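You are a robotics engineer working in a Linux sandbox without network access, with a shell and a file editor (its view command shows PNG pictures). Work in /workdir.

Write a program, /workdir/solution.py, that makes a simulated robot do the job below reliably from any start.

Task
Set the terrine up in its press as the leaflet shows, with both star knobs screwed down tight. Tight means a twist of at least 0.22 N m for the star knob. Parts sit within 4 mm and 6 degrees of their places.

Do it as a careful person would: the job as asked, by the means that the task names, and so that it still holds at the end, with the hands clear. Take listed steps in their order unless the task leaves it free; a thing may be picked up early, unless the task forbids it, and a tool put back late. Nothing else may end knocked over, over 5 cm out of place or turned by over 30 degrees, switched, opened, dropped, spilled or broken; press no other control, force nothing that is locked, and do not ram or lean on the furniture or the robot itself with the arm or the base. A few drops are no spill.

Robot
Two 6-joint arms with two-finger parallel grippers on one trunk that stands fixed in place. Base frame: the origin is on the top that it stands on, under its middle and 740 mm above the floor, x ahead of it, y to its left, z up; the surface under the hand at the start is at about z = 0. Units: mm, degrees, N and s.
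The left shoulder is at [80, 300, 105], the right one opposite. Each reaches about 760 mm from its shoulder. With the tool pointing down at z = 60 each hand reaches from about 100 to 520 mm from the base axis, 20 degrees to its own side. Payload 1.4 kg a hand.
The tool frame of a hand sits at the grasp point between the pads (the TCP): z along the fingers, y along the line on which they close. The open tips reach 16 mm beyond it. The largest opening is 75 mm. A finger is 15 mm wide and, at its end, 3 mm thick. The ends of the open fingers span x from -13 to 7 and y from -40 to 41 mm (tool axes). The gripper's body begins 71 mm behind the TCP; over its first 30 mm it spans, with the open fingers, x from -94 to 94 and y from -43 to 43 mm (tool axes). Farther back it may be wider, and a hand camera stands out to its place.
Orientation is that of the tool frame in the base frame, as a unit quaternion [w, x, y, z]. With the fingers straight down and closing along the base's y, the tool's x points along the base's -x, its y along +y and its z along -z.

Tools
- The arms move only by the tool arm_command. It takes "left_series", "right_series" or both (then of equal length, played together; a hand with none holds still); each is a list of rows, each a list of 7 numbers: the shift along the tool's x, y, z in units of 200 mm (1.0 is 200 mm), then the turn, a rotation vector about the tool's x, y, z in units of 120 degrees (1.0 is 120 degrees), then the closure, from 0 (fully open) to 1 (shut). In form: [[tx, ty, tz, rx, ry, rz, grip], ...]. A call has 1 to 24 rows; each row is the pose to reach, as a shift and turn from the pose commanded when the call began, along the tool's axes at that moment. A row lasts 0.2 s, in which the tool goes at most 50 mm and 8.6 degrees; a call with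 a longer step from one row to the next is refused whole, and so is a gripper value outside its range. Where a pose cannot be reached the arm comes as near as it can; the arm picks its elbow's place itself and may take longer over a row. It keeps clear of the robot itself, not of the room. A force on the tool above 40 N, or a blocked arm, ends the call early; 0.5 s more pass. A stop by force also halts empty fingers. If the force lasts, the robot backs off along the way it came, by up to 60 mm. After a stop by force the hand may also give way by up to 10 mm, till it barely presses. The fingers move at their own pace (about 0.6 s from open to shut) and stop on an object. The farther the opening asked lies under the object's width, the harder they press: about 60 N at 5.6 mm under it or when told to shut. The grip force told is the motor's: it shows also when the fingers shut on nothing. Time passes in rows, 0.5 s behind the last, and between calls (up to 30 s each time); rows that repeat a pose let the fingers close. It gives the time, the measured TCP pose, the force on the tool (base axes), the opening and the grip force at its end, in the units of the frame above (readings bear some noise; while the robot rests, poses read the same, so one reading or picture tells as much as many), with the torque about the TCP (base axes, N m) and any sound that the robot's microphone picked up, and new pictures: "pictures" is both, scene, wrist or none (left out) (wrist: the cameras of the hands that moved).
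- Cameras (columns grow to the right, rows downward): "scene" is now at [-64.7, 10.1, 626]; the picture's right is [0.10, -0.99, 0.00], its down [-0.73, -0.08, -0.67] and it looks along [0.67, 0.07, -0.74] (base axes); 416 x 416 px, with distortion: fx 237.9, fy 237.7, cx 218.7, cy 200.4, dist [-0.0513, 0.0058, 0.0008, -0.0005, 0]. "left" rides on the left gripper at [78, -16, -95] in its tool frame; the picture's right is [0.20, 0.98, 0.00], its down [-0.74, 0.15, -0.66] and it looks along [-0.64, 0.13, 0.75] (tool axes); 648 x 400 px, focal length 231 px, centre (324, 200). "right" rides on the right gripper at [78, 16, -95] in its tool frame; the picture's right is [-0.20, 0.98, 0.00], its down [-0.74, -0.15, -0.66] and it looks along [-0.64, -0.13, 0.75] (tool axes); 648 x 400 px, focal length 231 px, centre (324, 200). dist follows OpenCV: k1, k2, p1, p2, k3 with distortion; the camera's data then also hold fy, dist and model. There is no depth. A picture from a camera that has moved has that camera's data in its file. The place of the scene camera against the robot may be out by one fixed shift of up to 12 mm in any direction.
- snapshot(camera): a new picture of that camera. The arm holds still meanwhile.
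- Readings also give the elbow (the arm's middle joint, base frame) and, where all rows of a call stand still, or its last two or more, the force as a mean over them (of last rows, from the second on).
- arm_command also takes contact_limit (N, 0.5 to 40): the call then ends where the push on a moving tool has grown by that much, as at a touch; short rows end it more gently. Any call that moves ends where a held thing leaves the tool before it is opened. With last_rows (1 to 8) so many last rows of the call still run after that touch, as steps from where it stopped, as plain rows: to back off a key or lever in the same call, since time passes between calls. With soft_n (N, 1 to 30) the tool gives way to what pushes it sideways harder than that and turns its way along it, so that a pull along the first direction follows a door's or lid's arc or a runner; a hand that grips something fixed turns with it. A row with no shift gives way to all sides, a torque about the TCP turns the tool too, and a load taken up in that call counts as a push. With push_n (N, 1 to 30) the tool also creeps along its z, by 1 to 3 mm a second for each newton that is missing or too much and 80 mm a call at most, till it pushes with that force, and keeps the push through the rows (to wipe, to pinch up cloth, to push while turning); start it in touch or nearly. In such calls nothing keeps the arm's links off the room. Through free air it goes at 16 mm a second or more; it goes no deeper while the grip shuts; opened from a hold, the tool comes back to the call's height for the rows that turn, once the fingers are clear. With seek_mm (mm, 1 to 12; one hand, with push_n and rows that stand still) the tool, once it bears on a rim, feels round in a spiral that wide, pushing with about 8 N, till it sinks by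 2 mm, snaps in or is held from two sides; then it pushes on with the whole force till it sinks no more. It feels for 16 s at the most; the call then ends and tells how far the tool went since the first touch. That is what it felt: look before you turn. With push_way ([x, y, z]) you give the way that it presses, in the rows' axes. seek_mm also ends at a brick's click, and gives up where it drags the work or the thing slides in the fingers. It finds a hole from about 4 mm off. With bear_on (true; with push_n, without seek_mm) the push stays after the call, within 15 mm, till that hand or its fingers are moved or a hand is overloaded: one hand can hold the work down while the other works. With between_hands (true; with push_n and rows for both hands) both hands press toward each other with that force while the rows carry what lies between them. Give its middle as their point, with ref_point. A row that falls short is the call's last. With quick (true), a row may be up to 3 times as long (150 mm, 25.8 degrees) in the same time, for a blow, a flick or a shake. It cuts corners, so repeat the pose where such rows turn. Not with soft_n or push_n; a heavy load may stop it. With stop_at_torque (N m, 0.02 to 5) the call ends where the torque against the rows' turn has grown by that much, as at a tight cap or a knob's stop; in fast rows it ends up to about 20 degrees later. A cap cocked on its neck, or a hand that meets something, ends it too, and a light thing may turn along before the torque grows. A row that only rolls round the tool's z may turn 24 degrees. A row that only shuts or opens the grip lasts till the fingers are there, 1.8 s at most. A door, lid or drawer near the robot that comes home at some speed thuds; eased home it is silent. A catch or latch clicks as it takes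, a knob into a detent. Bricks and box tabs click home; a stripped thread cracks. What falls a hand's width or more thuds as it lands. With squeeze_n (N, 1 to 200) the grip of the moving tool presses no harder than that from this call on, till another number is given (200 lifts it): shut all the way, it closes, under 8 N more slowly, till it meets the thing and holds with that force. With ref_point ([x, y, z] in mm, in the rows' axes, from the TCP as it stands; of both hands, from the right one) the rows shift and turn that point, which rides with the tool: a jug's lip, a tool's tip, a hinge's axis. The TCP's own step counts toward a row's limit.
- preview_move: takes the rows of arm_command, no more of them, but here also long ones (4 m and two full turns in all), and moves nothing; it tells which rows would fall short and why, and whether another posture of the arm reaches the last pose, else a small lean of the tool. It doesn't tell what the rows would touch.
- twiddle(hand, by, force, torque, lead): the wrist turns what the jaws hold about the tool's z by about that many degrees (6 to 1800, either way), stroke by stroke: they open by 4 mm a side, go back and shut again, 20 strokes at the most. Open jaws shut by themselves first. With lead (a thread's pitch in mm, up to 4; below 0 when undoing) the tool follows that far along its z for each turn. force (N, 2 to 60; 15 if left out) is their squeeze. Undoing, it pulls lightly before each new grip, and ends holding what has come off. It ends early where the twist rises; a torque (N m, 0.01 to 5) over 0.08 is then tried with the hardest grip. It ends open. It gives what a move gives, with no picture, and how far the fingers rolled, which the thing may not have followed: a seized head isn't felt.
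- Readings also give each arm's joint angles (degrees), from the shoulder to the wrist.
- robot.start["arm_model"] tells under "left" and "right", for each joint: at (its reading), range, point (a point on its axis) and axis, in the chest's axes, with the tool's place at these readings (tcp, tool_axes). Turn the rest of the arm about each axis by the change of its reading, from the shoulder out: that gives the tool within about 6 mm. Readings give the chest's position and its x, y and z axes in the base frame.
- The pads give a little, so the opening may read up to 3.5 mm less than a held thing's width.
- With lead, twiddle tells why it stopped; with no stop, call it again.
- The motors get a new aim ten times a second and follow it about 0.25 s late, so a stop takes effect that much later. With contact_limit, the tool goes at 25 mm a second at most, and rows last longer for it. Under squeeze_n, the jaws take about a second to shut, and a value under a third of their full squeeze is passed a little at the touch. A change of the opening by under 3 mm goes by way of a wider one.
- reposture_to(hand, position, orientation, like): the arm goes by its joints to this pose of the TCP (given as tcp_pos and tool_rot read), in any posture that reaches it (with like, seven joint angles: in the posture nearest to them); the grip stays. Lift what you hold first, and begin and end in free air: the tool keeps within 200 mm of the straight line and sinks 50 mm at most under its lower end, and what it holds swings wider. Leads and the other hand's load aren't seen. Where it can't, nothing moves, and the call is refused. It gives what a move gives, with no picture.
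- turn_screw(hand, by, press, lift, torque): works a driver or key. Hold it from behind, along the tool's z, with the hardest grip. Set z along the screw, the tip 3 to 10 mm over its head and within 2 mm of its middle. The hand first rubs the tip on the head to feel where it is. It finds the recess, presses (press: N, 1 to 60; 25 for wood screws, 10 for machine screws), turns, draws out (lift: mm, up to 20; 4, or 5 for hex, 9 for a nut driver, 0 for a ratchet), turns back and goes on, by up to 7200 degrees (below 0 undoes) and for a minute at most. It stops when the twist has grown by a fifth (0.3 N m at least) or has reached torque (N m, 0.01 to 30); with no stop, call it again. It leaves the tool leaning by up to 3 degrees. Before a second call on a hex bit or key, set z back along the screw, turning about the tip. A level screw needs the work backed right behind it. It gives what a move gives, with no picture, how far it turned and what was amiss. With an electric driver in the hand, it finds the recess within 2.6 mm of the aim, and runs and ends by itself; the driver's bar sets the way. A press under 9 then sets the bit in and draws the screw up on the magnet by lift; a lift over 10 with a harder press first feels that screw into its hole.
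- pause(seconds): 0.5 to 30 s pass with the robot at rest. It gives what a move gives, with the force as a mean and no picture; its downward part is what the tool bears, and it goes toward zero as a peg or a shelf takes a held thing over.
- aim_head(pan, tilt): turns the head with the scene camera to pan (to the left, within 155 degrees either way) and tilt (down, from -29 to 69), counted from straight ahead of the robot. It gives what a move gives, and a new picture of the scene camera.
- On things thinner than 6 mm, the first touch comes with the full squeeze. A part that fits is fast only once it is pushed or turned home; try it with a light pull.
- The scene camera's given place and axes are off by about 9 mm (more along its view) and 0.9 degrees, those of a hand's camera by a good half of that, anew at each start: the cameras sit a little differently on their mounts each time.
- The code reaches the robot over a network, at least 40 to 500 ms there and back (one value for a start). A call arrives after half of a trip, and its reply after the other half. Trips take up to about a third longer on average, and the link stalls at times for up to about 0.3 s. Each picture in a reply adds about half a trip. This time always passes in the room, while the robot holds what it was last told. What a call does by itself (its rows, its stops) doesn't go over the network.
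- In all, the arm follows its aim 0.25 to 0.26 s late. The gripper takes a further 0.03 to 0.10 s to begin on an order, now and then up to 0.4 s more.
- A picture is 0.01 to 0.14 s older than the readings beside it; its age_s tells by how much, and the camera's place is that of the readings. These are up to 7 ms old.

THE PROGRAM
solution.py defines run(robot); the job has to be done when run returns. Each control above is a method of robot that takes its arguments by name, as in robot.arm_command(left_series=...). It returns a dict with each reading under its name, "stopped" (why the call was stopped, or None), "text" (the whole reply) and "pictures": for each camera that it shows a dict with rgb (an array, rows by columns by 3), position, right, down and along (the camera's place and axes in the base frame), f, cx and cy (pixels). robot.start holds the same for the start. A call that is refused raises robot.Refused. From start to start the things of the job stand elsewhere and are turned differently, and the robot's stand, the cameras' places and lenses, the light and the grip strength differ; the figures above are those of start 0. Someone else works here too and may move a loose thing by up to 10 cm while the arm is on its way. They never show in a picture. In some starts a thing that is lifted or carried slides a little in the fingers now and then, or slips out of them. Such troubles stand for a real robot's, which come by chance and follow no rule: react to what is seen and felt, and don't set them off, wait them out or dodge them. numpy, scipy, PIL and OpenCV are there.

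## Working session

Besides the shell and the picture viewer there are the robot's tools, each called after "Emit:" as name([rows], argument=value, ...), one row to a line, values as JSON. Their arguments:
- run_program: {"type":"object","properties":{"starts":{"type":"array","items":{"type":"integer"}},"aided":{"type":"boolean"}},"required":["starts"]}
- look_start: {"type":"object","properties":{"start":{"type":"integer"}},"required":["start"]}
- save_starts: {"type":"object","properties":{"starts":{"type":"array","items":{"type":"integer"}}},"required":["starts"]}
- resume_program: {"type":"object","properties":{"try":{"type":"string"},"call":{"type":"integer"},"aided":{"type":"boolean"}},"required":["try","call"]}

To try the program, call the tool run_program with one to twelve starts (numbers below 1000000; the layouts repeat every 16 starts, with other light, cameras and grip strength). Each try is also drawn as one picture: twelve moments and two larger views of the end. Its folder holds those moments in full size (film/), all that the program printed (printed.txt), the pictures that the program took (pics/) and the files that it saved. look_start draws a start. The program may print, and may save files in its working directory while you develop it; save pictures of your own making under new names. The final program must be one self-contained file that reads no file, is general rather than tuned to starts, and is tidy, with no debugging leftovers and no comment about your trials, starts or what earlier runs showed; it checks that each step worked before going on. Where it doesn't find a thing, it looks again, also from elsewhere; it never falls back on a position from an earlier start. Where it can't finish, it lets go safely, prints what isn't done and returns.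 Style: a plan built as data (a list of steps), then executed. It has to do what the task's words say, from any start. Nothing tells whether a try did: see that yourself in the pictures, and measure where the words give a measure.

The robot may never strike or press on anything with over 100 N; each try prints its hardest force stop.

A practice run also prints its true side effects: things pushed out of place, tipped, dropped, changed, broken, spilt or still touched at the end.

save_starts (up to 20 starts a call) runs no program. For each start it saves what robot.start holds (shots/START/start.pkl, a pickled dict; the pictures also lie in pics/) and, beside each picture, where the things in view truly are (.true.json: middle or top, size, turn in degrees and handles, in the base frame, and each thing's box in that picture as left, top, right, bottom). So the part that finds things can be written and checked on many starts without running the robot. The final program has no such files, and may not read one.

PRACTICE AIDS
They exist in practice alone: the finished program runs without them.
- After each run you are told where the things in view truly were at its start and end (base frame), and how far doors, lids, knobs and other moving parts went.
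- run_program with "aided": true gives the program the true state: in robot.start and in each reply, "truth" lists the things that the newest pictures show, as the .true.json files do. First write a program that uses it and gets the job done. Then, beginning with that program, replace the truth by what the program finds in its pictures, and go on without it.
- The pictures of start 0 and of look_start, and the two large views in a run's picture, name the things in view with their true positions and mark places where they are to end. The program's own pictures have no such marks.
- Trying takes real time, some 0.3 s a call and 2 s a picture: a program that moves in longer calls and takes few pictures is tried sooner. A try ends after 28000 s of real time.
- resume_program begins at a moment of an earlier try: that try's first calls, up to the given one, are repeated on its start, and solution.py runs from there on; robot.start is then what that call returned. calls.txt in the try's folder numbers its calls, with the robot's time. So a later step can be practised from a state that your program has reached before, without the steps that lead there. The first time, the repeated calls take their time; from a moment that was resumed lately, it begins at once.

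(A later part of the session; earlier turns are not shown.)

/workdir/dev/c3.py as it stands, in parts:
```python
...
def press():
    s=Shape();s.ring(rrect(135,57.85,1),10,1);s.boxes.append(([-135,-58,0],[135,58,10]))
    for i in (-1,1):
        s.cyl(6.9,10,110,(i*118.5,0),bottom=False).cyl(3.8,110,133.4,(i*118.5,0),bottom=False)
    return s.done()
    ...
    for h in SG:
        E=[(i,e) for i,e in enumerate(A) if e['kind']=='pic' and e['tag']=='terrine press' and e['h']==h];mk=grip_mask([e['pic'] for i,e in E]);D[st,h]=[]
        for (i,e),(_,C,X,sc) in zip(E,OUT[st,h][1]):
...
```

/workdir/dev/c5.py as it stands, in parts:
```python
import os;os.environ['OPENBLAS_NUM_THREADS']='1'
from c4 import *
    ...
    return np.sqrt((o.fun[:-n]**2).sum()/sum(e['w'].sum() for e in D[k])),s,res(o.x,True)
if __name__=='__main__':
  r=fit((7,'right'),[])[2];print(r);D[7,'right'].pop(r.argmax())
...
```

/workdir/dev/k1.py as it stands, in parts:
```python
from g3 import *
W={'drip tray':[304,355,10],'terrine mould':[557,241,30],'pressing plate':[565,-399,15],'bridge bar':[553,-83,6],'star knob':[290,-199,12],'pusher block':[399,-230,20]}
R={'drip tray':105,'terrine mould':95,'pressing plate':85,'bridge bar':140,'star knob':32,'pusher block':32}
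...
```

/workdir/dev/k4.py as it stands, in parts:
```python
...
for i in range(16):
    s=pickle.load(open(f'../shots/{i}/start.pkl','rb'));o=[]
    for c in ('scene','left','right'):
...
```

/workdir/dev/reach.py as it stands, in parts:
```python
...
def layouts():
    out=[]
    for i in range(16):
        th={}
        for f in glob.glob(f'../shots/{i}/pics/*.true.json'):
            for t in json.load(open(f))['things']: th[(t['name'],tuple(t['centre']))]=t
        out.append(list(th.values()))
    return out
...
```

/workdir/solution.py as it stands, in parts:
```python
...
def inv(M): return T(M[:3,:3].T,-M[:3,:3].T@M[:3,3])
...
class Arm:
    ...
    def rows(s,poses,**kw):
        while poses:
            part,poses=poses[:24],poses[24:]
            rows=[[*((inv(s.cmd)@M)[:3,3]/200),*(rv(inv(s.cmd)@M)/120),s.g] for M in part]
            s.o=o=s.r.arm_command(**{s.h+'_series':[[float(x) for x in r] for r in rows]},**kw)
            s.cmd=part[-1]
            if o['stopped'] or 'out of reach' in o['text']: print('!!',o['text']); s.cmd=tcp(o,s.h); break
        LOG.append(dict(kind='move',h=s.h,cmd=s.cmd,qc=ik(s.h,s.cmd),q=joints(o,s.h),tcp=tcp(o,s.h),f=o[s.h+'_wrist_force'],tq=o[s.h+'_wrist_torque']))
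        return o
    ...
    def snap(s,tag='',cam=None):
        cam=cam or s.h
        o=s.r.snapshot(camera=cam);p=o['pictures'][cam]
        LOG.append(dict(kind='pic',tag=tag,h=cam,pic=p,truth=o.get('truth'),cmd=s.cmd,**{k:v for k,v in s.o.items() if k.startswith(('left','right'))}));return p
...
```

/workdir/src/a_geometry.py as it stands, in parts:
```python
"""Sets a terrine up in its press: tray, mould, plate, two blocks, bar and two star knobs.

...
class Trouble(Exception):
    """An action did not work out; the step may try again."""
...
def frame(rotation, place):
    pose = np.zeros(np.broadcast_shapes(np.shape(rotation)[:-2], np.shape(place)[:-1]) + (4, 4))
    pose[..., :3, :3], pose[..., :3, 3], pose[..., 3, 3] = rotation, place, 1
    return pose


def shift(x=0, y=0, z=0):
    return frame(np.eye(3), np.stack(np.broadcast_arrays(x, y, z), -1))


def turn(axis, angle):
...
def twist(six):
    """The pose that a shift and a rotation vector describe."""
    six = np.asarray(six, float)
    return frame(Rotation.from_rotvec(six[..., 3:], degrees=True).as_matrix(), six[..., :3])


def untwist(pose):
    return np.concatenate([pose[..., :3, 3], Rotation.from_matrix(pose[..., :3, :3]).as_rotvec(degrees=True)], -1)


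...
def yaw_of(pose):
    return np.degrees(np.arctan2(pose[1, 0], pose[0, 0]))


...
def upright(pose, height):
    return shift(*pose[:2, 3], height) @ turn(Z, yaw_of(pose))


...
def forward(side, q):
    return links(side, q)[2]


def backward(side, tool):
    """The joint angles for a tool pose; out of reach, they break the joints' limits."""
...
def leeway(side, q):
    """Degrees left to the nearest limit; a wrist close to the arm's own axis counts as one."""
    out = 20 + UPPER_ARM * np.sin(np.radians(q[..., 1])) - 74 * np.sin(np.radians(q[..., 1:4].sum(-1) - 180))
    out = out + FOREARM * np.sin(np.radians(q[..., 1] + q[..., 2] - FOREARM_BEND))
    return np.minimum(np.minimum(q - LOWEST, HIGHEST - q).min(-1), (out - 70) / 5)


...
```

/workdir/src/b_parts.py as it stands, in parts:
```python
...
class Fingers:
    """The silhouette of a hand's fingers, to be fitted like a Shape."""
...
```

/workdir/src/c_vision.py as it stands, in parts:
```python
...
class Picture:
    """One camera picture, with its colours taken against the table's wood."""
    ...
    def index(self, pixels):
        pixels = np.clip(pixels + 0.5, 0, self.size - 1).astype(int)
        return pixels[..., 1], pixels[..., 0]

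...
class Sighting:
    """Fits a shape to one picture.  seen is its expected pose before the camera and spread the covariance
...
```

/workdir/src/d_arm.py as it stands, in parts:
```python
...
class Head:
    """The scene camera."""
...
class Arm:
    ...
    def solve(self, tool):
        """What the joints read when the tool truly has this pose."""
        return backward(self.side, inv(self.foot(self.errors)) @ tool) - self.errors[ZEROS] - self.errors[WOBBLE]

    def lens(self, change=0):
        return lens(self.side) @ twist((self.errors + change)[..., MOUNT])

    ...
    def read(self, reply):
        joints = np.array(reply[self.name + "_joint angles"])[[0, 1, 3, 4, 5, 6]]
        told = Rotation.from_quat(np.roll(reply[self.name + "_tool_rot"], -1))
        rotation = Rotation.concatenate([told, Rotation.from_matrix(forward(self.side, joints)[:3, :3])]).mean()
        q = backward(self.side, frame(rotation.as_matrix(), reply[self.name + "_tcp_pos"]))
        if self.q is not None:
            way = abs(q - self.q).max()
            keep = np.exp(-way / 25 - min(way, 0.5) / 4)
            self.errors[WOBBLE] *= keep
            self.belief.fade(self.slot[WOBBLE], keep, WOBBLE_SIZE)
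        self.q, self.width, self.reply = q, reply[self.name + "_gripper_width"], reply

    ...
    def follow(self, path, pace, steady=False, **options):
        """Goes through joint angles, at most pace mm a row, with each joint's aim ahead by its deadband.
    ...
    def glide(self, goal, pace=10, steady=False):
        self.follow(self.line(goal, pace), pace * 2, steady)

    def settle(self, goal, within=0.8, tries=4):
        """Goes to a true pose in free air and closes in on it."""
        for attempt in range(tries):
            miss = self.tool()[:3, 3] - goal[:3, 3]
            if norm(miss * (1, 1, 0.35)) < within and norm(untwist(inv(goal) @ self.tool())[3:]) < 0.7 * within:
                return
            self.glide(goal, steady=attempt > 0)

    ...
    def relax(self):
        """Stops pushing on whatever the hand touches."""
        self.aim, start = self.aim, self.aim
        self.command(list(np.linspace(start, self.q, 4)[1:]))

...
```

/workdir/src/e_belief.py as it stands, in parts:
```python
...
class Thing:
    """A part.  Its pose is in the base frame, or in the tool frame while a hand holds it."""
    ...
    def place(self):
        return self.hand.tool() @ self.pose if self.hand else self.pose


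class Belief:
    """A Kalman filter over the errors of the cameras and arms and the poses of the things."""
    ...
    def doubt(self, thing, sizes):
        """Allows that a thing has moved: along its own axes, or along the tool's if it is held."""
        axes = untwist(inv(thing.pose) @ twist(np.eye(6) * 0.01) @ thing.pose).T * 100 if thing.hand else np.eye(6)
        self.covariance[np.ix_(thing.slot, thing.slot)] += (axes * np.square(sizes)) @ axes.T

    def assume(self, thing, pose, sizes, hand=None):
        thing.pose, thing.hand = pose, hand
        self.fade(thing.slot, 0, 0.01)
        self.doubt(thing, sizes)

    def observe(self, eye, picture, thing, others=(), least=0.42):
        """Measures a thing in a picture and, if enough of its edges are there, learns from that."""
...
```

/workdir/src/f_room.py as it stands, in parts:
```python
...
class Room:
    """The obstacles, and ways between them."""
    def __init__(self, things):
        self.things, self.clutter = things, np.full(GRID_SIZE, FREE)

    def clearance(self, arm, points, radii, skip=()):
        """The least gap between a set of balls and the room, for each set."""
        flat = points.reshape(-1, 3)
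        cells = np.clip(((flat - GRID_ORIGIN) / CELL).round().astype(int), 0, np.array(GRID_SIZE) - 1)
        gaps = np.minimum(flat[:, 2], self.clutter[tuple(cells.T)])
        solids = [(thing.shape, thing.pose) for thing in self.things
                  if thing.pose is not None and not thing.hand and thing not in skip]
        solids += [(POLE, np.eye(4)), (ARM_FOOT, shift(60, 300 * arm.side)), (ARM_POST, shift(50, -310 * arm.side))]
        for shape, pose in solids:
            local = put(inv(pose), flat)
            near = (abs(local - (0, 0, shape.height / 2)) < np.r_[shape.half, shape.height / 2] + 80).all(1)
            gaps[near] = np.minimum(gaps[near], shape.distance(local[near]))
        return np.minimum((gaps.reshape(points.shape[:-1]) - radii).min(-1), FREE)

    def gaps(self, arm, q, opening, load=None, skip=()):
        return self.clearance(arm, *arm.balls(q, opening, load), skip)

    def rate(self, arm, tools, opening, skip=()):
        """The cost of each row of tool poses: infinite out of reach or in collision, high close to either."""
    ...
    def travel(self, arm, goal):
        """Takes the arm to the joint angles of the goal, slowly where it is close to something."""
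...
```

```bash
cd /workdir/src
cat > g_job.py <<'EOF'


# ---------------------------------------------------------------- the job

# A grip: the point (x, y) between the pads, the height of the finger tips, the direction of the tool,
# the width of what is gripped and the opening to come with.
Grip = namedtuple("Grip", "x y height yaw width opening")
# A part: its weight in N, how far it may lean when carried, how many turns leave it the same, and its grips.
Part = namedtuple("Part", "weight lean turns grips rolls")
PARTS = {
    "tray": Part(1.0, 15, 2, [Grip(0, s * 41.25, 5.5, 0, 2.5, 28) for s in ENDS], (0, -5, 5)),
    "mould": Part(5.0, 10, 2, [Grip(0, 0, 28, 0, 56, 75)], (0, -6, 6, -12, 12, -18, 18, -24, 24, -30, 30)),
    "plate": Part(0.8, 20, 2, [Grip(0, 0, 13, 0, 14, 44), Grip(0, 0, 17, 90, 36, 56)], (0, -6, 6, -12, 12)),
    "block": Part(0.2, 30, 24, [Grip(0, 0, 14, 0, 25, 56)], (0,)),
    "bar": Part(2.4, 12, 2, [Grip(0, 0, 1.5, 0, 28, 56)], (0, -5, 5)),
    "knob": Part(0.2, 30, 5, [Grip(2, 0, 6, yaw, 40, 68) for yaw in (90, 270)], (0,)),
}
# A step: which part goes where on which other, and how far above that place it begins to slide in.
Step = namedtuple("Step", "kind base x height entry")
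PLAN = [
    Step("tray", "press", 0, 10, 10),
    Step("mould", "tray", 0, 3, 17),
    Step("plate", "mould", 0, 48, 12),
    Step("block", "plate", -RING_X, 8, 6),
    Step("block", "plate", RING_X, 8, 6),
    Step("bar", "press", 0, 111, 23),
    Step("knob", "press", -STUD_X, 131, 3),
    Step("knob", "press", STUD_X, 131, 3),
]
Choice = namedtuple("Choice", "cost arm grip reach hold")


def grasps(part):
    """For each way to take a part: its grip, the tool's pose on it before and after lifting, and a cost."""
    found = []
    for grip in part.grips:
        for roll in part.rolls:
            for tilt in range(-60, 61, 6):
                hold = turn(Z, grip.yaw) @ turn(Y, -tilt) @ DOWN
                pad = put(hold, np.array([(-3.0, 0, 4)]))[0]
                hold[:3, 3] = grip.x - pad[0], grip.y - pad[1], grip.height - put(hold, FINGER_TIP)[:, 2].min()
                pivot = shift(grip.x, grip.y, grip.height + 4) @ turn(Z, grip.yaw)
                reach = pivot @ turn(X, roll) @ inv(pivot) @ hold
                found.append((grip, reach, hold, (tilt / 17) ** 2 + 1.5 * abs(roll) + 3 * (grip is not part.grips[0]) * (grip.yaw == 90)))
    grips, reaches, holds, costs = zip(*found)
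    return grips, np.array(reaches), np.array(holds), np.array(costs)


def turns(count):
    return turn(Z, np.arange(count) * 360 / count)


def backed(tool, far):
    """The tool drawn back along its fingers and up."""
    return shift(z=0.45 * far) @ tool @ shift(z=-0.65 * far)


class Job:
    def __init__(self, robot):
        self.robot, self.belief = robot, Belief()
        self.head = Head(robot, self.belief)
        self.arms = [Arm(robot, self.belief, name) for name in SIDES]
        self.things = [Thing(self.belief, kind) for kind in ["press"] + [step.kind for step in PLAN]]
        self.press, self.room, self.ready = self.things[0], Room(self.things), set()

    def first(self, kind):
        return next(thing for thing in self.things if thing.kind == kind)

    def look(self, arm, *things):
        """Takes a picture, measures the things in it, and tells which of them were there."""
        picture, seen = arm.snap(), []
        for thing in things:
            others = [other for other in self.things if other is not thing and other.pose is not None
                      and norm(other.place()[:2, 3] - thing.place()[:2, 3]) < 330]
            if self.belief.observe(arm, picture, thing, others):
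                seen.append(thing)
        return seen

    def park(self, arm):
        if abs(arm.q - PARKED).max() > 5:
            self.room.travel(arm, np.r_[arm.q[0], READY[1:]])
            arm.follow([PARKED], 44)

    def call(self, arm):
        """Makes room for an arm and brings it out; the first time, its errors are measured."""
        for other in self.arms:
            if other is not arm:
                self.park(other)
        if abs(arm.q - PARKED).max() < 5:
            arm.follow([READY], 44)
        if arm not in self.ready:
            self.calibrate(arm)
            self.ready.add(arm)

    def viewpoints(self, arm, centre, count):
        """Postures, far apart, from which the hand's camera sees a point above the fingers."""
        draw = RANDOM.uniform((-180, -55, -30, -0.4, -0.55, 220), (180, 20, 30, 0.4, -0.3, 360), (4000, 6)).T
        tools = turn(Z, draw[0]) @ turn(Y, draw[1]) @ turn(X, draw[2]) @ DOWN
        rays = np.c_[draw[3], draw[4], np.ones(4000)]
        rays *= (draw[5] / norm(rays, axis=1))[:, None]
        tools[:, :3, 3] = centre - put(tools @ arm.lens(), rays[:, None])[:, 0]
        q = arm.solve(tools)
        q = q[(leeway(arm.side, q) > 6) & (tools[:, 2, 3] > 110) & (abs(q[:, 0]) < 100) & (q[:, 1] > -35)][:300]
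        q = q[self.room.gaps(arm, q, WIDEST) >= 40]
        if not len(q):
            return []
        chosen = [q[norm(q - arm.q, axis=1).argmin()]]
        while len(chosen) < count:
            apart = np.min([norm((q - other) * (1, 1.5, 1.5, 1.5, 1.5, 0.4), axis=1) for other in chosen], 0)
            chosen.append(q[np.argsort(apart)[int(0.9 * len(q))]])
        return chosen

    def calibrate(self, arm):
        """Learns the camera's mount from the fingers, and the joints' errors from views of the press."""
        fingers = Thing(self.belief, "fingers", Fingers(arm.side, arm.width))
        self.belief.assume(fingers, np.eye(4), (0.2, 0.1, 0.2, 0.1, 0.1, 0.1), arm)
        good = 0
        for q in self.viewpoints(arm, put(self.press.pose, np.array([(0, 0, 30.0)]))[0], 7):
            self.room.travel(arm, q)
            if good == 0:
                picture = arm.snap()
                picture.covered[:] = 0
                self.belief.observe(arm, picture, fingers)
            good += len(self.look(arm, self.press))
            if good == 4:
                return
        raise Trouble(f"the {arm.name} hand's camera does not find the press")

    def seat(self, step):
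        base = self.first(step.base)
        return upright(base.pose @ shift(step.x), base.pose[2, 3] + step.height)

    def taking(self, arm, thing, pose, grips, reaches):
        """For each grasp of a thing lying at a pose: the least cost of taking it, and the turn that gives it."""
        tools = pose @ turns(thing.part.turns) @ reaches[:, None]
        tools = np.stack([tools, shift(z=25) @ tools, backed(tools, 65)], 2)
        cost = self.by_grip(arm, tools, grips, [grip.opening for grip in grips], thing)
        return cost.min(1), cost.argmin(1)

    def by_grip(self, arm, tools, grips, openings, thing):
        cost, openings = np.empty(tools.shape[:2]), np.array(openings)
        for opening in set(openings):
            cost[openings == opening] = self.room.rate(arm, tools[openings == opening], opening, [thing])
        return cost

    def giving(self, arm, thing, pose, entry, grips, holds):
        """For each grasp: the least cost of setting a thing down at a pose, and the turn that gives it."""
        ways = turns(24 if thing.kind == "knob" else thing.part.turns)
        tools = [pose @ ways @ holds[:, None]]
        tools += [shift(z=entry + 12) @ tools[0], backed(tools[0], 45)]
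        if thing.kind == "knob":
            tools += [pose @ turn(Z, angle) @ ways @ holds[:, None] for angle in (-45, -90)]
        cost = self.by_grip(arm, np.stack(tools, 2), grips, [min(grip.width + 14, WIDEST) for grip in grips], thing)
        return cost.min(1), ways[cost.argmin(1)]

    def choose(self, thing, goal, entry, arms):
        """The best way to carry a thing to a goal in one go."""
        grips, reaches, holds, costs = grasps(thing.part)
        best = Choice(np.inf, *[None] * 4)
        for arm in arms:
            taking, turn_of = self.taking(arm, thing, thing.pose, grips, reaches)
            able = np.flatnonzero(np.isfinite(taking))
            if len(able):
                total = (costs + taking)[able] + 3 * (abs(arm.q - PARKED).max() < 5)
                total += self.giving(arm, thing, goal, entry, [grips[i] for i in able], holds[able])[0]
                i = able[total.argmin()]
                if total.min() < best.cost:
                    way = turns(thing.part.turns)[turn_of[i]]
                    best = Choice(total.min(), arm, grips[i], way @ reaches[i], way @ holds[i])
        return best

    def take(self, thing, choice):
        """Comes to a thing, measures it, grips it and lifts it."""
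        arm, before = choice.arm, thing.pose
        self.call(arm)
        arm.opening = choice.grip.opening
        self.room.travel(arm, arm.solve(backed(thing.pose @ choice.reach, 65)))
        self.belief.doubt(thing, ON_TABLE * 3)
        if not self.look(arm, thing):
            self.find_again(arm, thing)
            raise Trouble(f"the {thing.kind} has been moved")
        arm.glide(backed(thing.pose @ choice.reach, 32))
        self.belief.doubt(thing, ON_TABLE * 0.5)
        if not self.look(arm, thing):
            arm.glide(backed(arm.tool(), 35))
            self.find_again(arm, thing)
            raise Trouble(f"the {thing.kind} has been moved")
        arm.glide(backed(thing.pose @ choice.reach, 8))
        arm.settle(thing.pose @ choice.reach, 1.2, 3)
        meant = inv(choice.hold)
        felt = untwist(inv(arm.tool()) @ thing.pose @ inv(choice.reach) @ np.eye(4) @ choice.reach @ inv(inv(choice.reach)) @ inv(choice.reach) @ choice.reach)
        off = untwist(inv(arm.tool()) @ thing.pose @ choice.reach)
        arm.grip(0)
        if abs(arm.width - choice.grip.width + 1) > 4:
            raise Trouble(f"the fingers missed the {thing.kind}")
        self.belief.assume(thing, twist(off * (1, 0, 1, 0, 1, 0)) @ meant, (1.5, 0.4, 1.5, 0.8, 1.5, 0.6), arm)
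        arm.load = thing
        arm.glide(shift(z=25) @ arm.tool(), 6)
        self.check_load(arm)

    def check_load(self, arm, *others):
        thing = arm.load
        self.belief.doubt(thing, (2, 0.2, 2, 0.3, 2.5, 0.3))
        seen = self.look(arm, *others, thing)
        return seen

    def give(self, thing, step):
        """Carries a thing to its seat, lowers it in and lets it go."""
        arm, base = thing.hand, self.first(step.base)
        marks = [self.press] + [base] * (base is not self.press)
        grip = min(thing.part.grips, key=lambda grip: abs(grip.width - arm.width))
        cost, way = self.giving(arm, thing, self.seat(step), step.entry, [grip], inv(thing.pose)[None])

        def tool(height):
            return shift(z=height) @ self.seat(step) @ way[0] @ inv(thing.pose)

        self.room.travel(arm, arm.solve(tool(step.entry + 12)))
        self.check_load(arm, *marks)
        arm.settle(tool(step.entry + 6), 1.5, 2)
        self.check_load(arm, *marks)
        arm.settle(tool(step.entry + 4), 0.8, 5)
        for height in (step.entry / 2, 0, -4, -8):
            arm.glide(tool(height), 4)
            say("   down", height, untwist(inv(self.seat(step) @ way[0]) @ thing.place()), arm.reply[arm.name + "_wrist_force"])
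            if thing.place()[2, 3] - self.seat(step)[2, 3] > height + 3:
                break
        self.check_load(arm, *marks)
        if thing.kind == "knob":
            return
        self.release(arm)
        self.look(arm, *marks, thing)

    def release(self, arm):
        thing, arm.load = arm.load, None
        arm.relax()
        pose = thing.place()
        arm.grip(min(arm.width + 15, WIDEST))
        self.belief.assume(thing, upright(pose, pose[2, 3]), (1.5, 1.5, 2, 1, 1, 1.5))
        arm.glide(backed(arm.tool(), 45), 8)

    def do(self, step):
        loose = [thing for thing in self.things if thing.kind == step.kind and not thing.seated]
        for attempt in range(3):
            try:
                choice, thing = min(((self.choose(thing, self.seat(step), step.entry, self.arms), thing) for thing in loose),
                                    key=lambda pair: pair[0].cost)
                say(step, choice.cost, choice.arm and (choice.arm.name, choice.grip, untwist(inv(DOWN) @ choice.reach)))
                if not choice.arm:
                    return
                self.take(thing, choice)
                self.give(thing, step)
                if thing.kind == "knob":
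                    self.screw(thing, step)
                thing.seated = True
                return
            except Trouble as trouble:
                say("TROUBLE", trouble)
                if choice.arm.load:
                    raise

    def run(self):
        for arm in self.arms:
            arm.follow([np.r_[arm.q[0], READY[1:]], PARKED], 44)
        self.survey()
        self.call(min(self.arms, key=lambda arm: abs(self.press.pose[1, 3] - 300 * arm.side)))
        for step in PLAN:
            self.do(step)
        for arm in self.arms:
            self.park(arm)
EOF
python3 - <<'EOF'
import re
s=open('/workdir/src/g_job.py').read()
s=re.sub(r"        felt = .*\n","",s)
open('/workdir/src/g_job.py','w').write(s)
EOF
cat > z_dev.py <<'EOF'


import pickle, time, copy, traceback
np.set_printoptions(precision=1, suppress=True, linewidth=200)
LOG, TRUTH, CALLS = [], {}, [0]
NAMES = {'terrine press': 'press', 'drip tray': 'tray', 'terrine mould': 'mould', 'pressing plate': 'plate', 'bridge bar': 'bar', 'pusher block': 'block', 'star knob': 'knob'}
def say(*a): print('[%d]' % CALLS[0], *[round(x, 2) if isinstance(x, float) else x for x in a], flush=True)
class Spy:
    def __init__(s, r): s.r = r; s.start = r.start; s.Refused = r.Refused; s.truth = r.start.get('truth')
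    def __getattr__(s, n):
        def f(**k):
            o = getattr(s.r, n)(**k); CALLS[0] += 1
            if o.get('truth') and o.get('pictures'): s.truth = o['truth']
            if o.get('stopped') or 'sound' in o.get('text', ''): say('   reply:', o.get('stopped'), [l for l in o['text'].split('\n') if not l.startswith(('left_', 'right_', 'chest', 'head', 'time'))])
            return o
        return f
_cmd = Arm.command
def cmd(s, aims, **k):
    q0, a0 = s.q, s.aim
    try: _cmd(s, aims, **k)
    finally: LOG.append(dict(kind='move', n=CALLS[0], h=s.name, q0=q0, a0=a0, aims=np.array(aims), q=s.q, sag=s.sag(s.q), load=s.load and (s.load.kind, s.load.pose), w=s.width, f=s.reply[s.name + '_wrist_force'], tq=s.reply[s.name + '_wrist_torque'], err=s.errors.copy()))
Arm.command = cmd
_obs = Belief.observe
_fit = Sighting.fit
LAST = {}
def fit(s):
    f = _fit(s); LAST['s'] = s; LAST['f'] = f; return f
Sighting.fit = fit
def obs(s, eye, picture, thing, others=(), **k):
    t0 = time.time(); r = _obs(s, eye, picture, thing, others, **k); S, f = LAST['s'], LAST['f']
    tr = [t for t in (eye.robot.truth or []) if NAMES.get(t['name']) == thing.kind]; p = thing.place(); c = put(p, np.array([[0, 0, getattr(thing.shape, 'height', 0) / 2]]))[0]
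    t = min(tr, key=lambda t: norm(c - t['centre']), default=None)
    say('   obs', getattr(eye, 'name', 'head'), thing.kind + '*' * bool(thing.hand), 'OK' if r else 'FAIL', f and ('s%.2f l%d' % (f.support, f.length)), f and f.offset, 'm%.0f' % (f.offset @ np.linalg.solve(S.spread, f.offset)) if f else '', 'at', c, 'true', t and (t['centre'], t['yaw'], t['tilt']), '%.1fs' % (time.time() - t0))
    LOG.append(dict(kind='obs', n=CALLS[0], h=getattr(eye, 'name', 'head'), thing=thing.kind, held=bool(thing.hand), data=picture.data, wood=eye.wood, covered=np.packbits(picture.covered), seen=S.seen, spread=S.spread, others=[(o.kind, p) for o, (_, p) in zip(others, S.others)], fit=f and tuple(f), ok=bool(r), truth=eye.robot.truth, w=getattr(eye, 'width', 0), place=p, err=eye.errors.copy()))
    return r
Belief.observe = obs
def true_pose(t): return shift(*t['centre'][:2], t['foot_top_z'][0]) @ turn(Z, t['yaw'])
def aided_survey(s):
    seen = {}
    for pan in (32, -32, 0):
        p = s.head.snap(pan, 52); LOG.append(dict(kind='scene', data=p.data, wood=s.head.wood, truth=s.robot.truth))
        for t in s.robot.truth: seen[t['name'], tuple(t['centre'])] = t
    for t in seen.values():
        if t['name'] in NAMES:
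            th = next(x for x in s.things if x.kind == NAMES[t['name']] and x.pose is None)
            s.belief.assume(th, true_pose(t), ON_TABLE * (3, 3, 1, 1, 1, 1 if th.kind != 'knob' else 10))
def aided_find(s, arm, thing):
    p = s.head.snap(0, 52); LOG.append(dict(kind='scene', data=p.data, wood=s.head.wood, truth=s.robot.truth)); tr = list(s.robot.truth); arm.snap(); tr += s.robot.truth
    t = min([t for t in tr if NAMES.get(t['name']) == thing.kind], key=lambda t: norm(thing.pose[:2, 3] - t['centre'][:2]))
    s.belief.assume(thing, true_pose(t), ON_TABLE * 4)
if not hasattr(Job, 'survey'): Job.survey = aided_survey; Job.find_again = aided_find
def run(robot):
    t0 = time.time()
    try: Job(Spy(robot)).run()
    finally:
        say('real %.0f cpu %.0f' % (time.time() - t0, time.process_time())); pickle.dump(LOG, open('log.pkl', 'wb'))
EOF
cat > y_test.py <<'EOF'
def screw(s, thing, step):
    arm = thing.hand; axis = s.seat(step); h = arm.name
    def rep(tag):
        t = arm.tool(); say('   ', tag, (inv(axis) @ t)[:3, 3], 'yaw %.1f' % yaw_of(inv(axis) @ t @ turn(Z, 90)), 'w', arm.width, arm.reply[h + '_wrist_force'], arm.reply[h + '_wrist_torque'])
    def arc(t0, a0, a1, dz):
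        n = int(abs(a1 - a0) / 7) + 1
        path = arm.solve(axis @ shift(z=dz) @ turn(Z, np.linspace(a0, a1, n + 1)[1:]) @ t0)
        arm.follow(path, 40)
    t0 = inv(axis) @ arm.tool(); t0[:2, 3] = (inv(thing.pose))[:3, 3] @ (inv(axis) @ thing.place())[:2, :3].T
    rep('start'); arc(t0, 0, -90, -4); rep('first')
    arm.load = None; pose = thing.place(); s.belief.assume(thing, upright(pose, pose[2, 3]), (1.5, 1.5, 2, 2, 2, 5))
    arm.grip(58); s.look(arm, thing)
    for k in range(60):
        z = -0.25 * k * 0.9
        arc(t0, -90 if k == 0 else -72, 0, z); arm.grip(0); rep('grip %d' % k); arc(t0, 0, -72, z - 1); rep('turn %d' % k); arm.grip(56)
        if k % 4 == 0:
            arm.snap(); say([t for t in s.robot.truth if t['name'] in ('star knob', 'terrine press', 'bridge bar')][:4])
    arm.glide(backed(arm.tool(), 45), 8)
    raise SystemExit
Job.screw = screw
EOF
cat > ../mk.sh <<'EOF'
#!/bin/bash
# mk.sh [extra files]: development build
cd /workdir/src; cat [a-h]_*.py z_dev.py "$@" > ../solution.py; cat [a-h]_*.py > ../dev/core.py; python3 -m py_compile ../solution.py
EOF
chmod +x ../mk.sh; ../mk.sh y_test.py; cd ../dev; cat > t2.py <<'EOF'
from core import *
import pickle,time
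s=pickle.load(open('../shots/0/start.pkl','rb'))
class R: start=s
j=Job(R)
for arm in j.arms:
    print(arm.q, arm.tool()[:3,3])
    f=Thing(j.belief,'fingers',Fingers(arm.side,arm.width));j.belief.assume(f,np.eye(4),(.2,.1,.2,.1,.1,.1),arm)
    t=time.time();r=j.belief.observe(arm,Picture(s['pictures'][arm.name],arm.wood),f);print(r.support,r.length,arm.errors[MOUNT].round(2),(arm.lens()@inv(lens(arm.side)))[:3,3].round(2),time.time()-t)
EOF
python3 t2.py
```

```text
[ 0.53666551 25.27608467 76.61778382 79.27689546 89.56557647  0.64161715] [395.80217666 295.03478444 116.08263425]
0.9399290647331423 875.7728434968128 [ 1.98  4.85  1.76  0.06  0.03 -0.13] [-4.2   2.96 -1.77] 0.05876421928405762
[ 0.4902581  26.35339412 73.57242823 82.04569112 89.51077301  0.6507957 ] [ 396.42673839 -295.08449226  123.29009231]
0.8519077424870077 856.7005393549555 [-2.57  1.55 -0.51  0.03  0.17 -0.11] [-0.32 -2.31 -1.36] 0.04806208610534668
```

```bash
cd /workdir/src; sed -i "s/1 if th.kind != 'knob' else 10/1 if th.kind != 'knob' else 25/" z_dev.py; ../mk.sh y_test.py
```

```text
(no output)
```

Emit:
run_program(starts=[8], aided=true)

```text
start 8: the program crashed; ended at 22 s after 8 calls; force stops 0; side effects: none; picture: runs/012_start8/film.png
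truly, at the start (base frame, mm): terrine press middle [403.0, 102.0, 67.0], turned 163.0 degrees; drip tray middle [264.0, 340.0, 10.0], turned 165.0 degrees; terrine mould middle [579.0, 355.0, 30.0], turned 167.0 degrees; pressing plate middle [465.0, -287.0, 18.0], turned -95.0 degrees; bridge bar middle [203.0, -53.0, 6.0], turned -95.0 degrees; pusher block middle [380.0, -125.0, 20.0], turned 6.0 degrees; pusher block middle [382.0, -226.0, 20.0], turned 88.0 degrees; star knob middle [173.0, -238.0, 12.0], turned 75.0 degrees; star knob middle [597.0, -257.0, 12.0], turned 16.0 degrees; tart shell middle [357.0, -387.0, 12.0], turned 124.0 degrees; salmon cone middle [463.0, -418.0, 49.0], turned 90.0 degrees; tart shell middle [277.0, -387.0, 12.0], turned 90.0 degrees; pastry tray middle [317.0, -427.0, 6.0], turned -90.0 degrees; salmon cone middle [463.0, -482.0, 49.0], turned 90.0 degrees; tart shell middle [357.0, -467.0, 12.0], turned 141.0 degrees; cone stand middle [495.0, -450.0, 15.0], turned -90.0 degrees
truly, at the end (base frame, mm): terrine press middle [403.0, 102.0, 67.0], turned 163.0 degrees; drip tray middle [264.0, 340.0, 10.0], turned 165.0 degrees; terrine mould middle [579.0, 355.0, 30.0], turned 167.0 degrees; pressing plate middle [465.0, -287.0, 18.0], turned -95.0 degrees; bridge bar middle [203.0, -53.0, 6.0], turned -95.0 degrees; pusher block middle [380.0, -125.0, 20.0], turned 6.0 degrees; pusher block middle [382.0, -226.0, 20.0], turned 88.0 degrees; star knob middle [173.0, -238.0, 12.0], turned 75.0 degrees; star knob middle [597.0, -257.0, 12.0], turned 16.0 degrees
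[8] real 23 cpu 0
Traceback (most recent call last):
  File "solution.py", line 1132, in run
    try: Job(Spy(robot)).run()
         ~~~~~~~~~~~~~~~~~~~^^
  File "solution.py", line 1074, in run
    self.call(min(self.arms, key=lambda arm: abs(self.press.pose[1, 3] - 300 * arm.side)))
    ~~~~~~~~~^^^^^^^^^^^^^^^^^^^^^^^^^^^^^^^^^^^^^^^^^^^^^^^^^^^^^^^^^^^^^^^^^^^^^^^^^^^^^
  File "solution.py", line 902, in call
    self.calibrate(arm)
    ~~~~~~~~~~~~~~^^^^^
  File "solution.py", line 937, in calibrate
    raise Trouble(f"the {arm.name} hand's camera does not find the press")
<run_path>.Trouble: the left hand's camera does not find the press
```

```bash
cd /workdir/src; wc -l *.py; sed -i 's/np.full(GRID_SIZE, FREE)/np.full(GRID_SIZE, 200.0)/' f_room.py; ../mk.sh y_test.py; cd ../dev; cat > mock.py <<'EOF'
import os;os.environ['OPENBLAS_NUM_THREADS']='1'
import core,pickle,time,sys,json,glob,traceback
from core import *
np.set_printoptions(precision=1, suppress=True, linewidth=200)
NAMES = {'terrine press': 'press', 'drip tray': 'tray', 'terrine mould': 'mould', 'pressing plate': 'plate', 'bridge bar': 'bar', 'pusher block': 'block', 'star knob': 'knob'}
V=len(sys.argv)==2
core.say=lambda *a: print(*a) if V or isinstance(a[0],Step) or a[0]=='TROUBLE' else 0
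class Mock:
    class Refused(Exception): pass
    def __init__(s,i):
        s.start=pickle.load(open(f'../shots/{i}/start.pkl','rb'));s.o=dict(s.start);s.calls=s.rows=0
        s.M={h:frame(Rotation.from_quat(np.roll(s.o[h+'_tool_rot'],-1)).as_matrix(),s.o[h+'_tcp_pos']) for h in SIDES}
    def arm_command(s,**k):
        s.calls+=1
        for h in SIDES:
            if h+'_series' in k:
                R=np.array(k[h+'_series']);s.rows+=len(R);P=s.M[h]@twist(R[:,:6]*np.repeat([200,120],3));d=untwist(inv(np.concatenate([s.M[h][None],P[:-1]]))@P)
                if norm(d[:,:3],axis=1).max()>50 or norm(d[:,3:],axis=1).max()>8.6: raise s.Refused('step %s'%d)
                s.M[h]=P[-1];arm=[a for a in s.job.arms if a.name==h][0];qc=backward(SIDES[h],P[-1])-arm.sag(arm.q)
                q=arm.q
                for qq in backward(SIDES[h],P): qq=qq-arm.sag(qq);q=np.clip(q,qq-DEADBAND,qq+DEADBAND)
                M=forward(SIDES[h],q);s.o[h+'_tcp_pos']=M[:3,3];s.o[h+'_tool_rot']=np.roll(Rotation.from_matrix(M[:3,:3]).as_quat(),1);s.o[h+'_joint angles']=np.insert(q,2,0)
                w=75*(1-R[-1,6]);s.o[h+'_gripper_width']=w if w>0 else s.want-1
        return dict(s.o,stopped=None,text='')
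    def snapshot(s,camera): return s.start
    def aim_head(s,**k): return s.start
def layout(i):
    th={}
    for f in glob.glob(f'../shots/{i}/pics/*.true.json'):
        for t in json.load(open(f))['things']: th[(t['name'],tuple(t['centre']))]=t
    return list(th.values())
def survey(s):
    for t in layout(s.i):
        if t['name'] in NAMES:
            th = next(x for x in s.things if x.kind == NAMES[t['name']] and x.pose is None)
            s.belief.assume(th, shift(*t['centre'][:2],0)@turn(Z,t['yaw']), ON_TABLE)
    for th in s.things:
        if th.pose is None: s.belief.assume(th,shift(300,-330,0),ON_TABLE)
Job.survey=survey;Belief.observe=lambda *a,**k:True
_take=Job.take
def take(s,thing,choice,*a): s.robot.want=choice.grip.width;_take(s,thing,choice,*a)
Job.take=take
def screw(s,thing,step): s.release(thing.hand)
if not hasattr(Job,'screw'): Job.screw=screw
if __name__=='__main__':
  for i in map(int,sys.argv[1:]):
    r=Mock(i);j=r.job=Job(r);j.i=i;t=time.time()
    try: j.run()
    except Exception: print(traceback.format_exc()[-500:])
    print('== start',i,'calls',r.calls,'rows',r.rows,'cpu %.0f'%(time.time()-t),flush=True)
EOF
python3 mock.py 8 | cut -c1-220
```

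```text
  153 a_geometry.py
  150 b_parts.py
  168 c_vision.py
  172 d_arm.py
   75 e_belief.py
   92 f_room.py
  268 g_job.py
   20 y_test.py
   56 z_dev.py
 1154 total
Step(kind='tray', base='press', x=0, height=10, entry=10) 16.54585136315319 ('left', Grip(x=0, y=-41.25, height=5.5, yaw=0, width=2.5, opening=28), array([  -3.4,   41.2,  -22.1,   -9.4,   -0. , -179.8]))
   down 5.0 [ 0.2 -0.1  4.9 -0.  -0.  -0. ] [0.9, -0.5, -0.6]
   down 0 [ 0.2  0.1 -0.1 -0.  -0.  -0. ] [0.9, -0.5, -0.6]
   down -4 [ 0.2  0.  -4.1 -0.  -0.  -0. ] [0.9, -0.5, -0.6]
   down -8 [ 0.2 -0.  -8.1 -0.  -0.  -0. ] [0.9, -0.5, -0.6]
Step(kind='mould', base='tray', x=0, height=3, entry=17) inf None
Step(kind='plate', base='mould', x=0, height=48, entry=12) inf None
Step(kind='block', base='plate', x=-46.5, height=8, entry=6) 14.155516955070022 ('right', Grip(x=0, y=0, height=14, yaw=0, width=25, opening=56), array([  1.1,   3.9, -31.4,  11.8, -15.3,  74.3]))
   down 3.0 [-0.1  0.   3.  -0.  -0.  -0. ] [0.4, 0.4, -0.5]
   down 0 [ 0. -0.  0. -0. -0.  0.] [0.4, 0.4, -0.5]
   down -4 [ 0.  -0.1 -4.  -0.  -0.   0. ] [0.4, 0.4, -0.5]
   down -8 [ 0.  -0.1 -8.  -0.  -0.   0. ] [0.4, 0.4, -0.5]
Step(kind='block', base='plate', x=46.5, height=8, entry=6) 11.409403386780404 ('right', Grip(x=0, y=0, height=14, yaw=0, width=25, opening=56), array([  3.5,  -2. , -31.4,  -4.7, -17.6, -29.8]))
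   down 3.0 [ 0.1  0.1  3.   0.1 -0.  -0. ] [0.4, 0.4, -0.5]
   down 0 [ 0.   0.1 -0.   0.  -0.  -0. ] [0.4, 0.4, -0.5]
   down -4 [ 0.   0.1 -4.   0.  -0.  -0. ] [0.4, 0.4, -0.5]
   down -8 [ 0.   0.1 -8.   0.  -0.  -0. ] [0.4, 0.4, -0.5]
Step(kind='bar', base='press', x=0, height=111, entry=23) 18.948106637347493 ('left', Grip(x=0, y=0, height=1.5, yaw=0, width=28, opening=56), array([  4.4,   0. , -19. ,   0. , -24. ,   0. ]))
   down 11.5 [-0.3  0.2 11.3  0.   0.1  0. ] [0.9, -0.5, -0.6]
   down 0 [-0.3  0.4 -0.2  0.   0.1  0. ] [0.9, -0.5, -0.6]
   down -4 [-0.4 -0.1 -4.2  0.   0.1 -0.1] [0.9, -0.5, -0.6]
   down -8 [-0.4 -0.  -8.2  0.   0.1 -0.1] [0.9, -0.5, -0.6]
Step(kind='knob', base='press', x=-118.5, height=131, entry=3) 16.47754326385046 ('left', Grip(x=2, y=0, height=6, yaw=270, width=40, opening=68), array([ -5.3,  -0.4, -22.6,  58.4,  -9.2, 152.1]))
   down 1.5 [ 0.1 -0.   1.4 -0.  -0.  -0.1] [0.9, -0.5, -0.6]
   down 0 [ 0.1 -0.  -0.1 -0.  -0.  -0. ] [0.9, -0.5, -0.6]
   down -4 [ 0.1 -0.1 -4.1 -0.  -0.  -0. ] [0.9, -0.5, -0.6]
   down -8 [ 0.1 -0.1 -8.1 -0.  -0.  -0. ] [0.9, -0.5, -0.6]
Step(kind='knob', base='press', x=118.5, height=131, entry=3) 19.52959556758867 ('right', Grip(x=2, y=0, height=6, yaw=90, width=40, opening=68), array([  4.5,   2.8, -22.6,  19.8, -38.8,  51.5]))
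   down 1.5 [-0.  -0.   1.8 -0.  -0.  -0. ] [0.4, 0.4, -0.5]
   down 0 [-0.  -0.   0.3 -0.  -0.  -0. ] [0.4, 0.4, -0.5]
   down -4 [-0.  -0.  -3.7 -0.  -0.  -0. ] [0.4, 0.4, -0.5]
   down -8 [-0.  -0.  -7.7 -0.  -0.  -0. ] [0.4, 0.4, -0.5]
== start 8 calls 121 rows 866 cpu 4
```

```bash
cd /workdir/src; python3 - <<'EOF'
s=open('g_job.py').read()
a=s.index("# A grip: the point");b=s.index("# A step:")
s=s[:a]+'''# A grip: the point (x, y) between the pads, the height of the finger tips, the direction of the tool,
# the width of what is gripped, the opening to come with, and how much less it is liked than the best one.
Grip = namedtuple("Grip", "x y height yaw width opening cost")
# A part: its weight in N, how far it may lean when carried, how many turns leave it the same, its grips,
# and how far the fingers may be rolled against its sides when they take it.
Part = namedtuple("Part", "weight lean turns grips rolls")
PARTS = {
    "tray": Part(1.0, 15, 2, [Grip(x, s * 41.25, 5.5, 0, 2.5, 28, abs(x) / 4) for s in ENDS for x in (0, -20, 20)],
                 (0, -5, 5)),
    "mould": Part(5.0, 10, 2, [Grip(x, 0, 28, 0, 56, 75, abs(x) / 2) for x in (0, -12, 12, -24, 24)],
                  (0, -6, 6, -12, 12, -18, 18, -24, 24, -30, 30)),
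    "plate": Part(0.8, 20, 2, [Grip(x, 0, 13, 0, 14, 44, abs(x) / 3) for x in (0, -7, 7)]
                  + [Grip(0, 0, 17, 90, 36, 56, 4)], (0, -6, 6, -12, 12)),
    "block": Part(0.2, 30, 24, [Grip(0, 0, 14, 0, 25, 56, 0)], (0,)),
    "bar": Part(2.4, 12, 2, [Grip(0, 0, 1.5, 0, 28, 56, 0)], (0, -5, 5)),
    "knob": Part(0.2, 30, 5, [Grip(2, 0, 6, yaw, 40, 68, 0) for yaw in (90, 270)], (0,)),
}
'''+s[b:]
s=s.replace("(tilt / 17) ** 2 + 1.5 * abs(roll) + 3 * (grip is not part.grips[0]) * (grip.yaw == 90)","grip.cost + (tilt / 17) ** 2 + 1.8 * abs(roll)")
a=s.index("    def taking(");b=s.index("    def take(")
s=s[:a]+'''    def rate(self, arm, thing, tools, openings):
        """The costs of tool poses, given by grasp, turn and stage of the move, and the opening of each grasp."""
        cost, openings = np.empty(tools.shape[:2]), np.array(openings)
        for opening in set(openings):
            cost[openings == opening] = self.room.rate(arm, tools[openings == opening], opening, [thing])
        return cost

    def taking(self, arm, thing, grips, reaches):
        """For each grasp: the least cost of taking a thing where it lies, and the turn that gives it."""
        ways = turns(thing.part.turns)
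        tools = thing.pose @ ways @ reaches[:, None]
        cost = self.rate(arm, thing, np.stack([tools, shift(z=25) @ tools, backed(tools, 65)], 2),
                         [grip.opening for grip in grips])
        return cost.min(1), ways[cost.argmin(1)]

    def giving(self, arm, thing, pose, entry, grips, holds):
        """For each grasp: the least cost of setting a thing down at a pose, and the turn that gives it."""
        screwed = thing.kind == "knob" and pose[2, 3] > 0
        ways = turns(24 if screwed else thing.part.turns)
        tools = [pose @ ways @ holds[:, None]]
        tools += [shift(z=entry + 12) @ tools[0], backed(tools[0], 45)]
        if screwed:
            tools += [pose @ turn(Z, angle) @ ways @ holds[:, None] for angle in (-45, -90)]
        cost = self.rate(arm, thing, np.stack(tools, 2), [min(grip.width + 14, WIDEST) for grip in grips])
        return cost.min(1), ways[cost.argmin(1)]

    def choose(self, thing, goal, entry):
        """The best way to carry a thing to a goal in one go."""
        grips, reaches, holds, costs = grasps(thing.part)
        best = Choice(np.inf, *[None] * 4)
        for arm in self.arms:
            taking, ways = self.taking(arm, thing, grips, reaches)
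            able = np.flatnonzero(np.isfinite(taking))
            if len(able):
                total = (costs + taking)[able] + 3 * (abs(arm.q - PARKED).max() < 5)
                total += self.giving(arm, thing, goal, entry, [grips[i] for i in able], holds[able])[0]
                i = able[total.argmin()]
                if total.min() < best.cost:
                    best = Choice(total.min(), arm, grips[i], ways[i] @ reaches[i], ways[i] @ holds[i])
        return best

    def free_spots(self, thing):
        """Poses on the table at which a thing would stand clear of everything else."""
        yaws = np.arange(0, 180, 15) if thing.part.turns == 2 else np.zeros(1)
        x, y, yaw = np.meshgrid(np.arange(150, 500, 35), np.arange(-490, 500, 35), yaws)
        spots = shift(x.ravel(), y.ravel()) @ turn(Z, yaw.ravel())
        balls = thing.shape.balls()
        points = put(spots, balls[:, :3])
        gaps = np.min([self.room.clearance(arm, points, balls[:, 3], [thing], table=False) for arm in self.arms], 0)
        return spots[gaps > 18]

    def spot_costs(self, arm, thing, spots, grips, holds, costs):
        """For each spot: the least cost of having the thing there in one of the best of these grasps."""
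        total = np.full(len(spots), np.inf)
        for i in np.argsort(costs)[:10]:
            if np.isfinite(costs[i]):
                tools = spots[:, None] @ turns(min(thing.part.turns, 8)) @ holds[i]
                cost = self.room.rate(arm, np.stack([tools, backed(tools, 65)], 2), grips[i].opening, [thing])
                total = np.minimum(total, costs[i] + cost.min(1))
        return total

    def relay(self, thing, goal, entry):
        """A spot on the table to which one grasp takes a thing, and from which another takes it to its goal."""
        grips, reaches, holds, costs = grasps(thing.part)
        spots = self.free_spots(thing)
        spots = spots[RANDOM.permutation(len(spots))[:500]]
        there = onward = np.full(len(spots), np.inf)
        for arm in self.arms:
            taking = costs + self.taking(arm, thing, grips, reaches)[0]
            giving = costs + self.giving(arm, thing, goal, entry, grips, holds)[0]
            there = np.minimum(there, self.spot_costs(arm, thing, spots, grips, holds, taking))
            onward = np.minimum(onward, self.spot_costs(arm, thing, spots, grips, holds, giving))
        total = there + onward + norm(spots[:, :2, 3] - thing.pose[:2, 3], axis=1) / 100
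        return (total.min(), spots[total.argmin()]) if len(spots) else (np.inf, None)

'''+s[b:]
a=s.index("    def give(");b=s.index("    def release(")
s=s[:a]+'''    def give(self, thing, goal, entry, marks):
        """Carries a thing to a goal and lowers it there; goal() tells the latest idea of that pose."""
        arm = thing.hand
        grip = min(thing.part.grips, key=lambda grip: abs(grip.width - arm.width))
        cost, way = self.giving(arm, thing, goal(), entry, [grip], inv(thing.pose)[None])

        def tool(height):
            return shift(z=height) @ goal() @ way[0] @ inv(thing.pose)

        self.room.travel(arm, arm.solve(tool(entry + 12)))
        self.check_load(arm, *marks)
        arm.settle(tool(entry + 6), 1.5, 2)
        self.check_load(arm, *marks)
        arm.settle(tool(entry + 4), 0.8, 5)
        for height in (entry / 2, 0, -4, -8):
            arm.glide(tool(height), 4)
            say("   down", height, untwist(inv(goal() @ way[0]) @ thing.place()), arm.reply[arm.name + "_wrist_force"])
            if thing.place()[2, 3] - goal()[2, 3] > height + 3:
                break
        self.check_load(arm, *marks)

'''+s[b:]
a=s.index("    def do(");b=s.index("    def run(")
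s=s[:a]+'''    def do(self, step):
        loose = [thing for thing in self.things if thing.kind == step.kind and not thing.seated]
        marks = [self.press] + [self.first(step.base)] * (step.base != "press")
        for attempt in range(4):
            try:
                choice, thing = min(((self.choose(thing, self.seat(step), step.entry), thing) for thing in loose),
                                    key=lambda pair: pair[0].cost)
                say(step, choice.cost, choice.arm and (choice.arm.name, choice.grip[:4], untwist(inv(DOWN) @ choice.reach)[3:]))
                if choice.cost > 40:
                    cost, spot = self.relay(thing, self.seat(step), step.entry)
                    say(step, "relay", cost, spot[:2, 3], yaw_of(spot))
                    if cost < choice.cost:
                        choice = self.choose(thing, spot, 0)
                        say(step, choice.cost, choice.arm and (choice.arm.name, choice.grip[:4], untwist(inv(DOWN) @ choice.reach)[3:]))
                        self.take(thing, choice)
                        self.give(thing, lambda: spot, 0, [])
                        self.release(choice.arm)
                        self.belief.assume(thing, upright(thing.pose, 0), ON_TABLE * 2)
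                        continue
                if not choice.arm:
                    return
                self.take(thing, choice)
                self.give(thing, lambda: self.seat(step), step.entry, marks)
                if thing.kind == "knob":
                    self.screw(thing, step)
                else:
                    self.release(choice.arm)
                    self.look(choice.arm, *marks, thing)
                thing.seated = True
                return
            except Trouble as trouble:
                say("TROUBLE", trouble)
                if any(arm.load for arm in self.arms):
                    raise

'''+s[b:]
open('g_job.py','w').write(s)
s=open('f_room.py').read()
s=s.replace("radii, skip=()):\n        \"\"\"The least","radii, skip=(), table=True):\n        \"\"\"The least").replace("gaps = np.minimum(flat[:, 2], self.clutter[tuple(cells.T)])","gaps = np.minimum(flat[:, 2] if table else np.inf, self.clutter[tuple(cells.T)])")
open('f_room.py','w').write(s)
s=open('../dev/mock.py').read()
s=s.replace("def take(s,thing,choice,*a)","_rel=Job.release\ndef rel(s,arm,*a,**k):\n    th=arm.load;_rel(s,arm,*a,**k);th.pose=shift(z=8)@th.pose\nJob.release=rel\ndef take(s,thing,choice,*a)").replace("print(*a) if V or isinstance(a[0],Step) or a[0]=='TROUBLE' else 0","print(*[x.kind if isinstance(x,Step) else round(x) if isinstance(x,float) and np.isfinite(x) else x[0] if isinstance(x,tuple) and not V else x for x in a],end='\\n' if V else ' | ') if V or isinstance(a[0],Step) or a[0]=='TROUBLE' else 0")
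open('../dev/mock.py','w').write(s)
EOF
../mk.sh y_test.py; cd ../dev; (python3 mock.py 0 1 2 3 4 5 6 7 > /tmp/m0 2>&1 & python3 mock.py 8 9 10 11 12 13 14 15 > /tmp/m1 2>&1; wait); cat /tmp/m0 /tmp/m1
```

```text
tray 16 left | mould 37 left | plate 18 right | block 12 right | block 12 right | bar 26 right | knob 15 right | knob 22 left | == start 0 calls 146 rows 967 cpu 5
tray 17 right | mould 98 right | mould relay 26 [220. -70.] 105 | mould 12 left | mould 16 right | TROUBLE the left arm refused a move: step [[ 2.2 43.7  3.8 -4.3  1.  -8.1]
 [ 2.3 44.2  3.8 -4.2  1.  -8.2]
 [ 2.4 44.7  3.8 -4.1  1.  -8.3]
 [ 2.4 45.1  3.9 -3.9  1.  -8.3]
 [ 2.5 45.6  3.9 -3.8  1.  -8.4]
 [ 2.5 46.   4.  -3.6  1.  -8.5]
 [ 2.6 46.5  4.  -3.5  1.  -8.5]
 [ 2.6 46.9  4.1 -3.4  1.  -8.6]
 [ 2.7 47.3  4.1 -3.2  1.  -8.6]
 [ 2.7 47.7  4.2 -3.1  1.  -8.7]
 [ 2.8 48.   4.2 -2.9  1.  -8.7]
 [ 2.8 48.4  4.3 -2.8  1.  -8.8]
 [ 2.9 48.7  4.4 -2.6  1.  -8.8]
 [ 2.9 49.1  4.4 -2.5  1.  -8.9]
 [ 3.  49.4  4.5 -2.3  1.  -8.9]
 [ 3.  49.7  4.6 -2.2  1.  -8.9]
 [ 3.1 50.   4.6 -2.   1.  -9. ]
 [ 3.1 50.3  4.7 -1.9  1.  -9. ]
 [ 3.1 50.6  4.7 -1.7  1.  -9. ]
 [ 3.2 50.8  4.8 -1.6  1.  -9.1]
 [ 3.2 51.1  4.9 -1.4  1.  -9.1]
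 [ 3.2 51.3  5.  -1.3  1.  -9.1]
 [ 0.   0.   0.   0.   0.   0. ]] | mould 16 right | TROUBLE the left arm refused a move: step [[ 2.3 44.   3.7 -4.3  1.  -8.1]
 [ 2.4 44.5  3.7 -4.2  1.  -8.2]
 [ 2.4 44.9  3.8 -4.   1.  -8.3]
 [ 2.5 45.4  3.8 -3.9  1.  -8.3]
 [ 2.5 45.8  3.8 -3.8  1.  -8.4]
 [ 2.6 46.2  3.9 -3.6  1.  -8.5]
 [ 2.6 46.7  3.9 -3.5  1.  -8.5]
 [ 2.7 47.1  4.  -3.3  1.  -8.6]
 [ 2.7 47.4  4.  -3.2  1.  -8.6]
 [ 2.8 47.8  4.1 -3.1  1.  -8.7]
 [ 2.8 48.2  4.2 -2.9  1.  -8.7]
 [ 2.9 48.5  4.2 -2.8  1.  -8.8]
 [ 2.9 48.9  4.3 -2.6  1.  -8.8]
 [ 3.  49.2  4.3 -2.5  1.  -8.9]
 [ 3.  49.5  4.4 -2.3  1.  -8.9]
 [ 3.  49.8  4.4 -2.2  1.  -8.9]
 [ 3.1 50.1  4.5 -2.   1.  -9. ]
 [ 3.1 50.4  4.6 -1.9  1.  -9. ]
 [ 3.2 50.7  4.6 -1.7  1.  -9. ]
 [ 3.2 50.9  4.7 -1.6  1.  -9.1]
 [ 3.2 51.1  4.8 -1.4  1.  -9.1]
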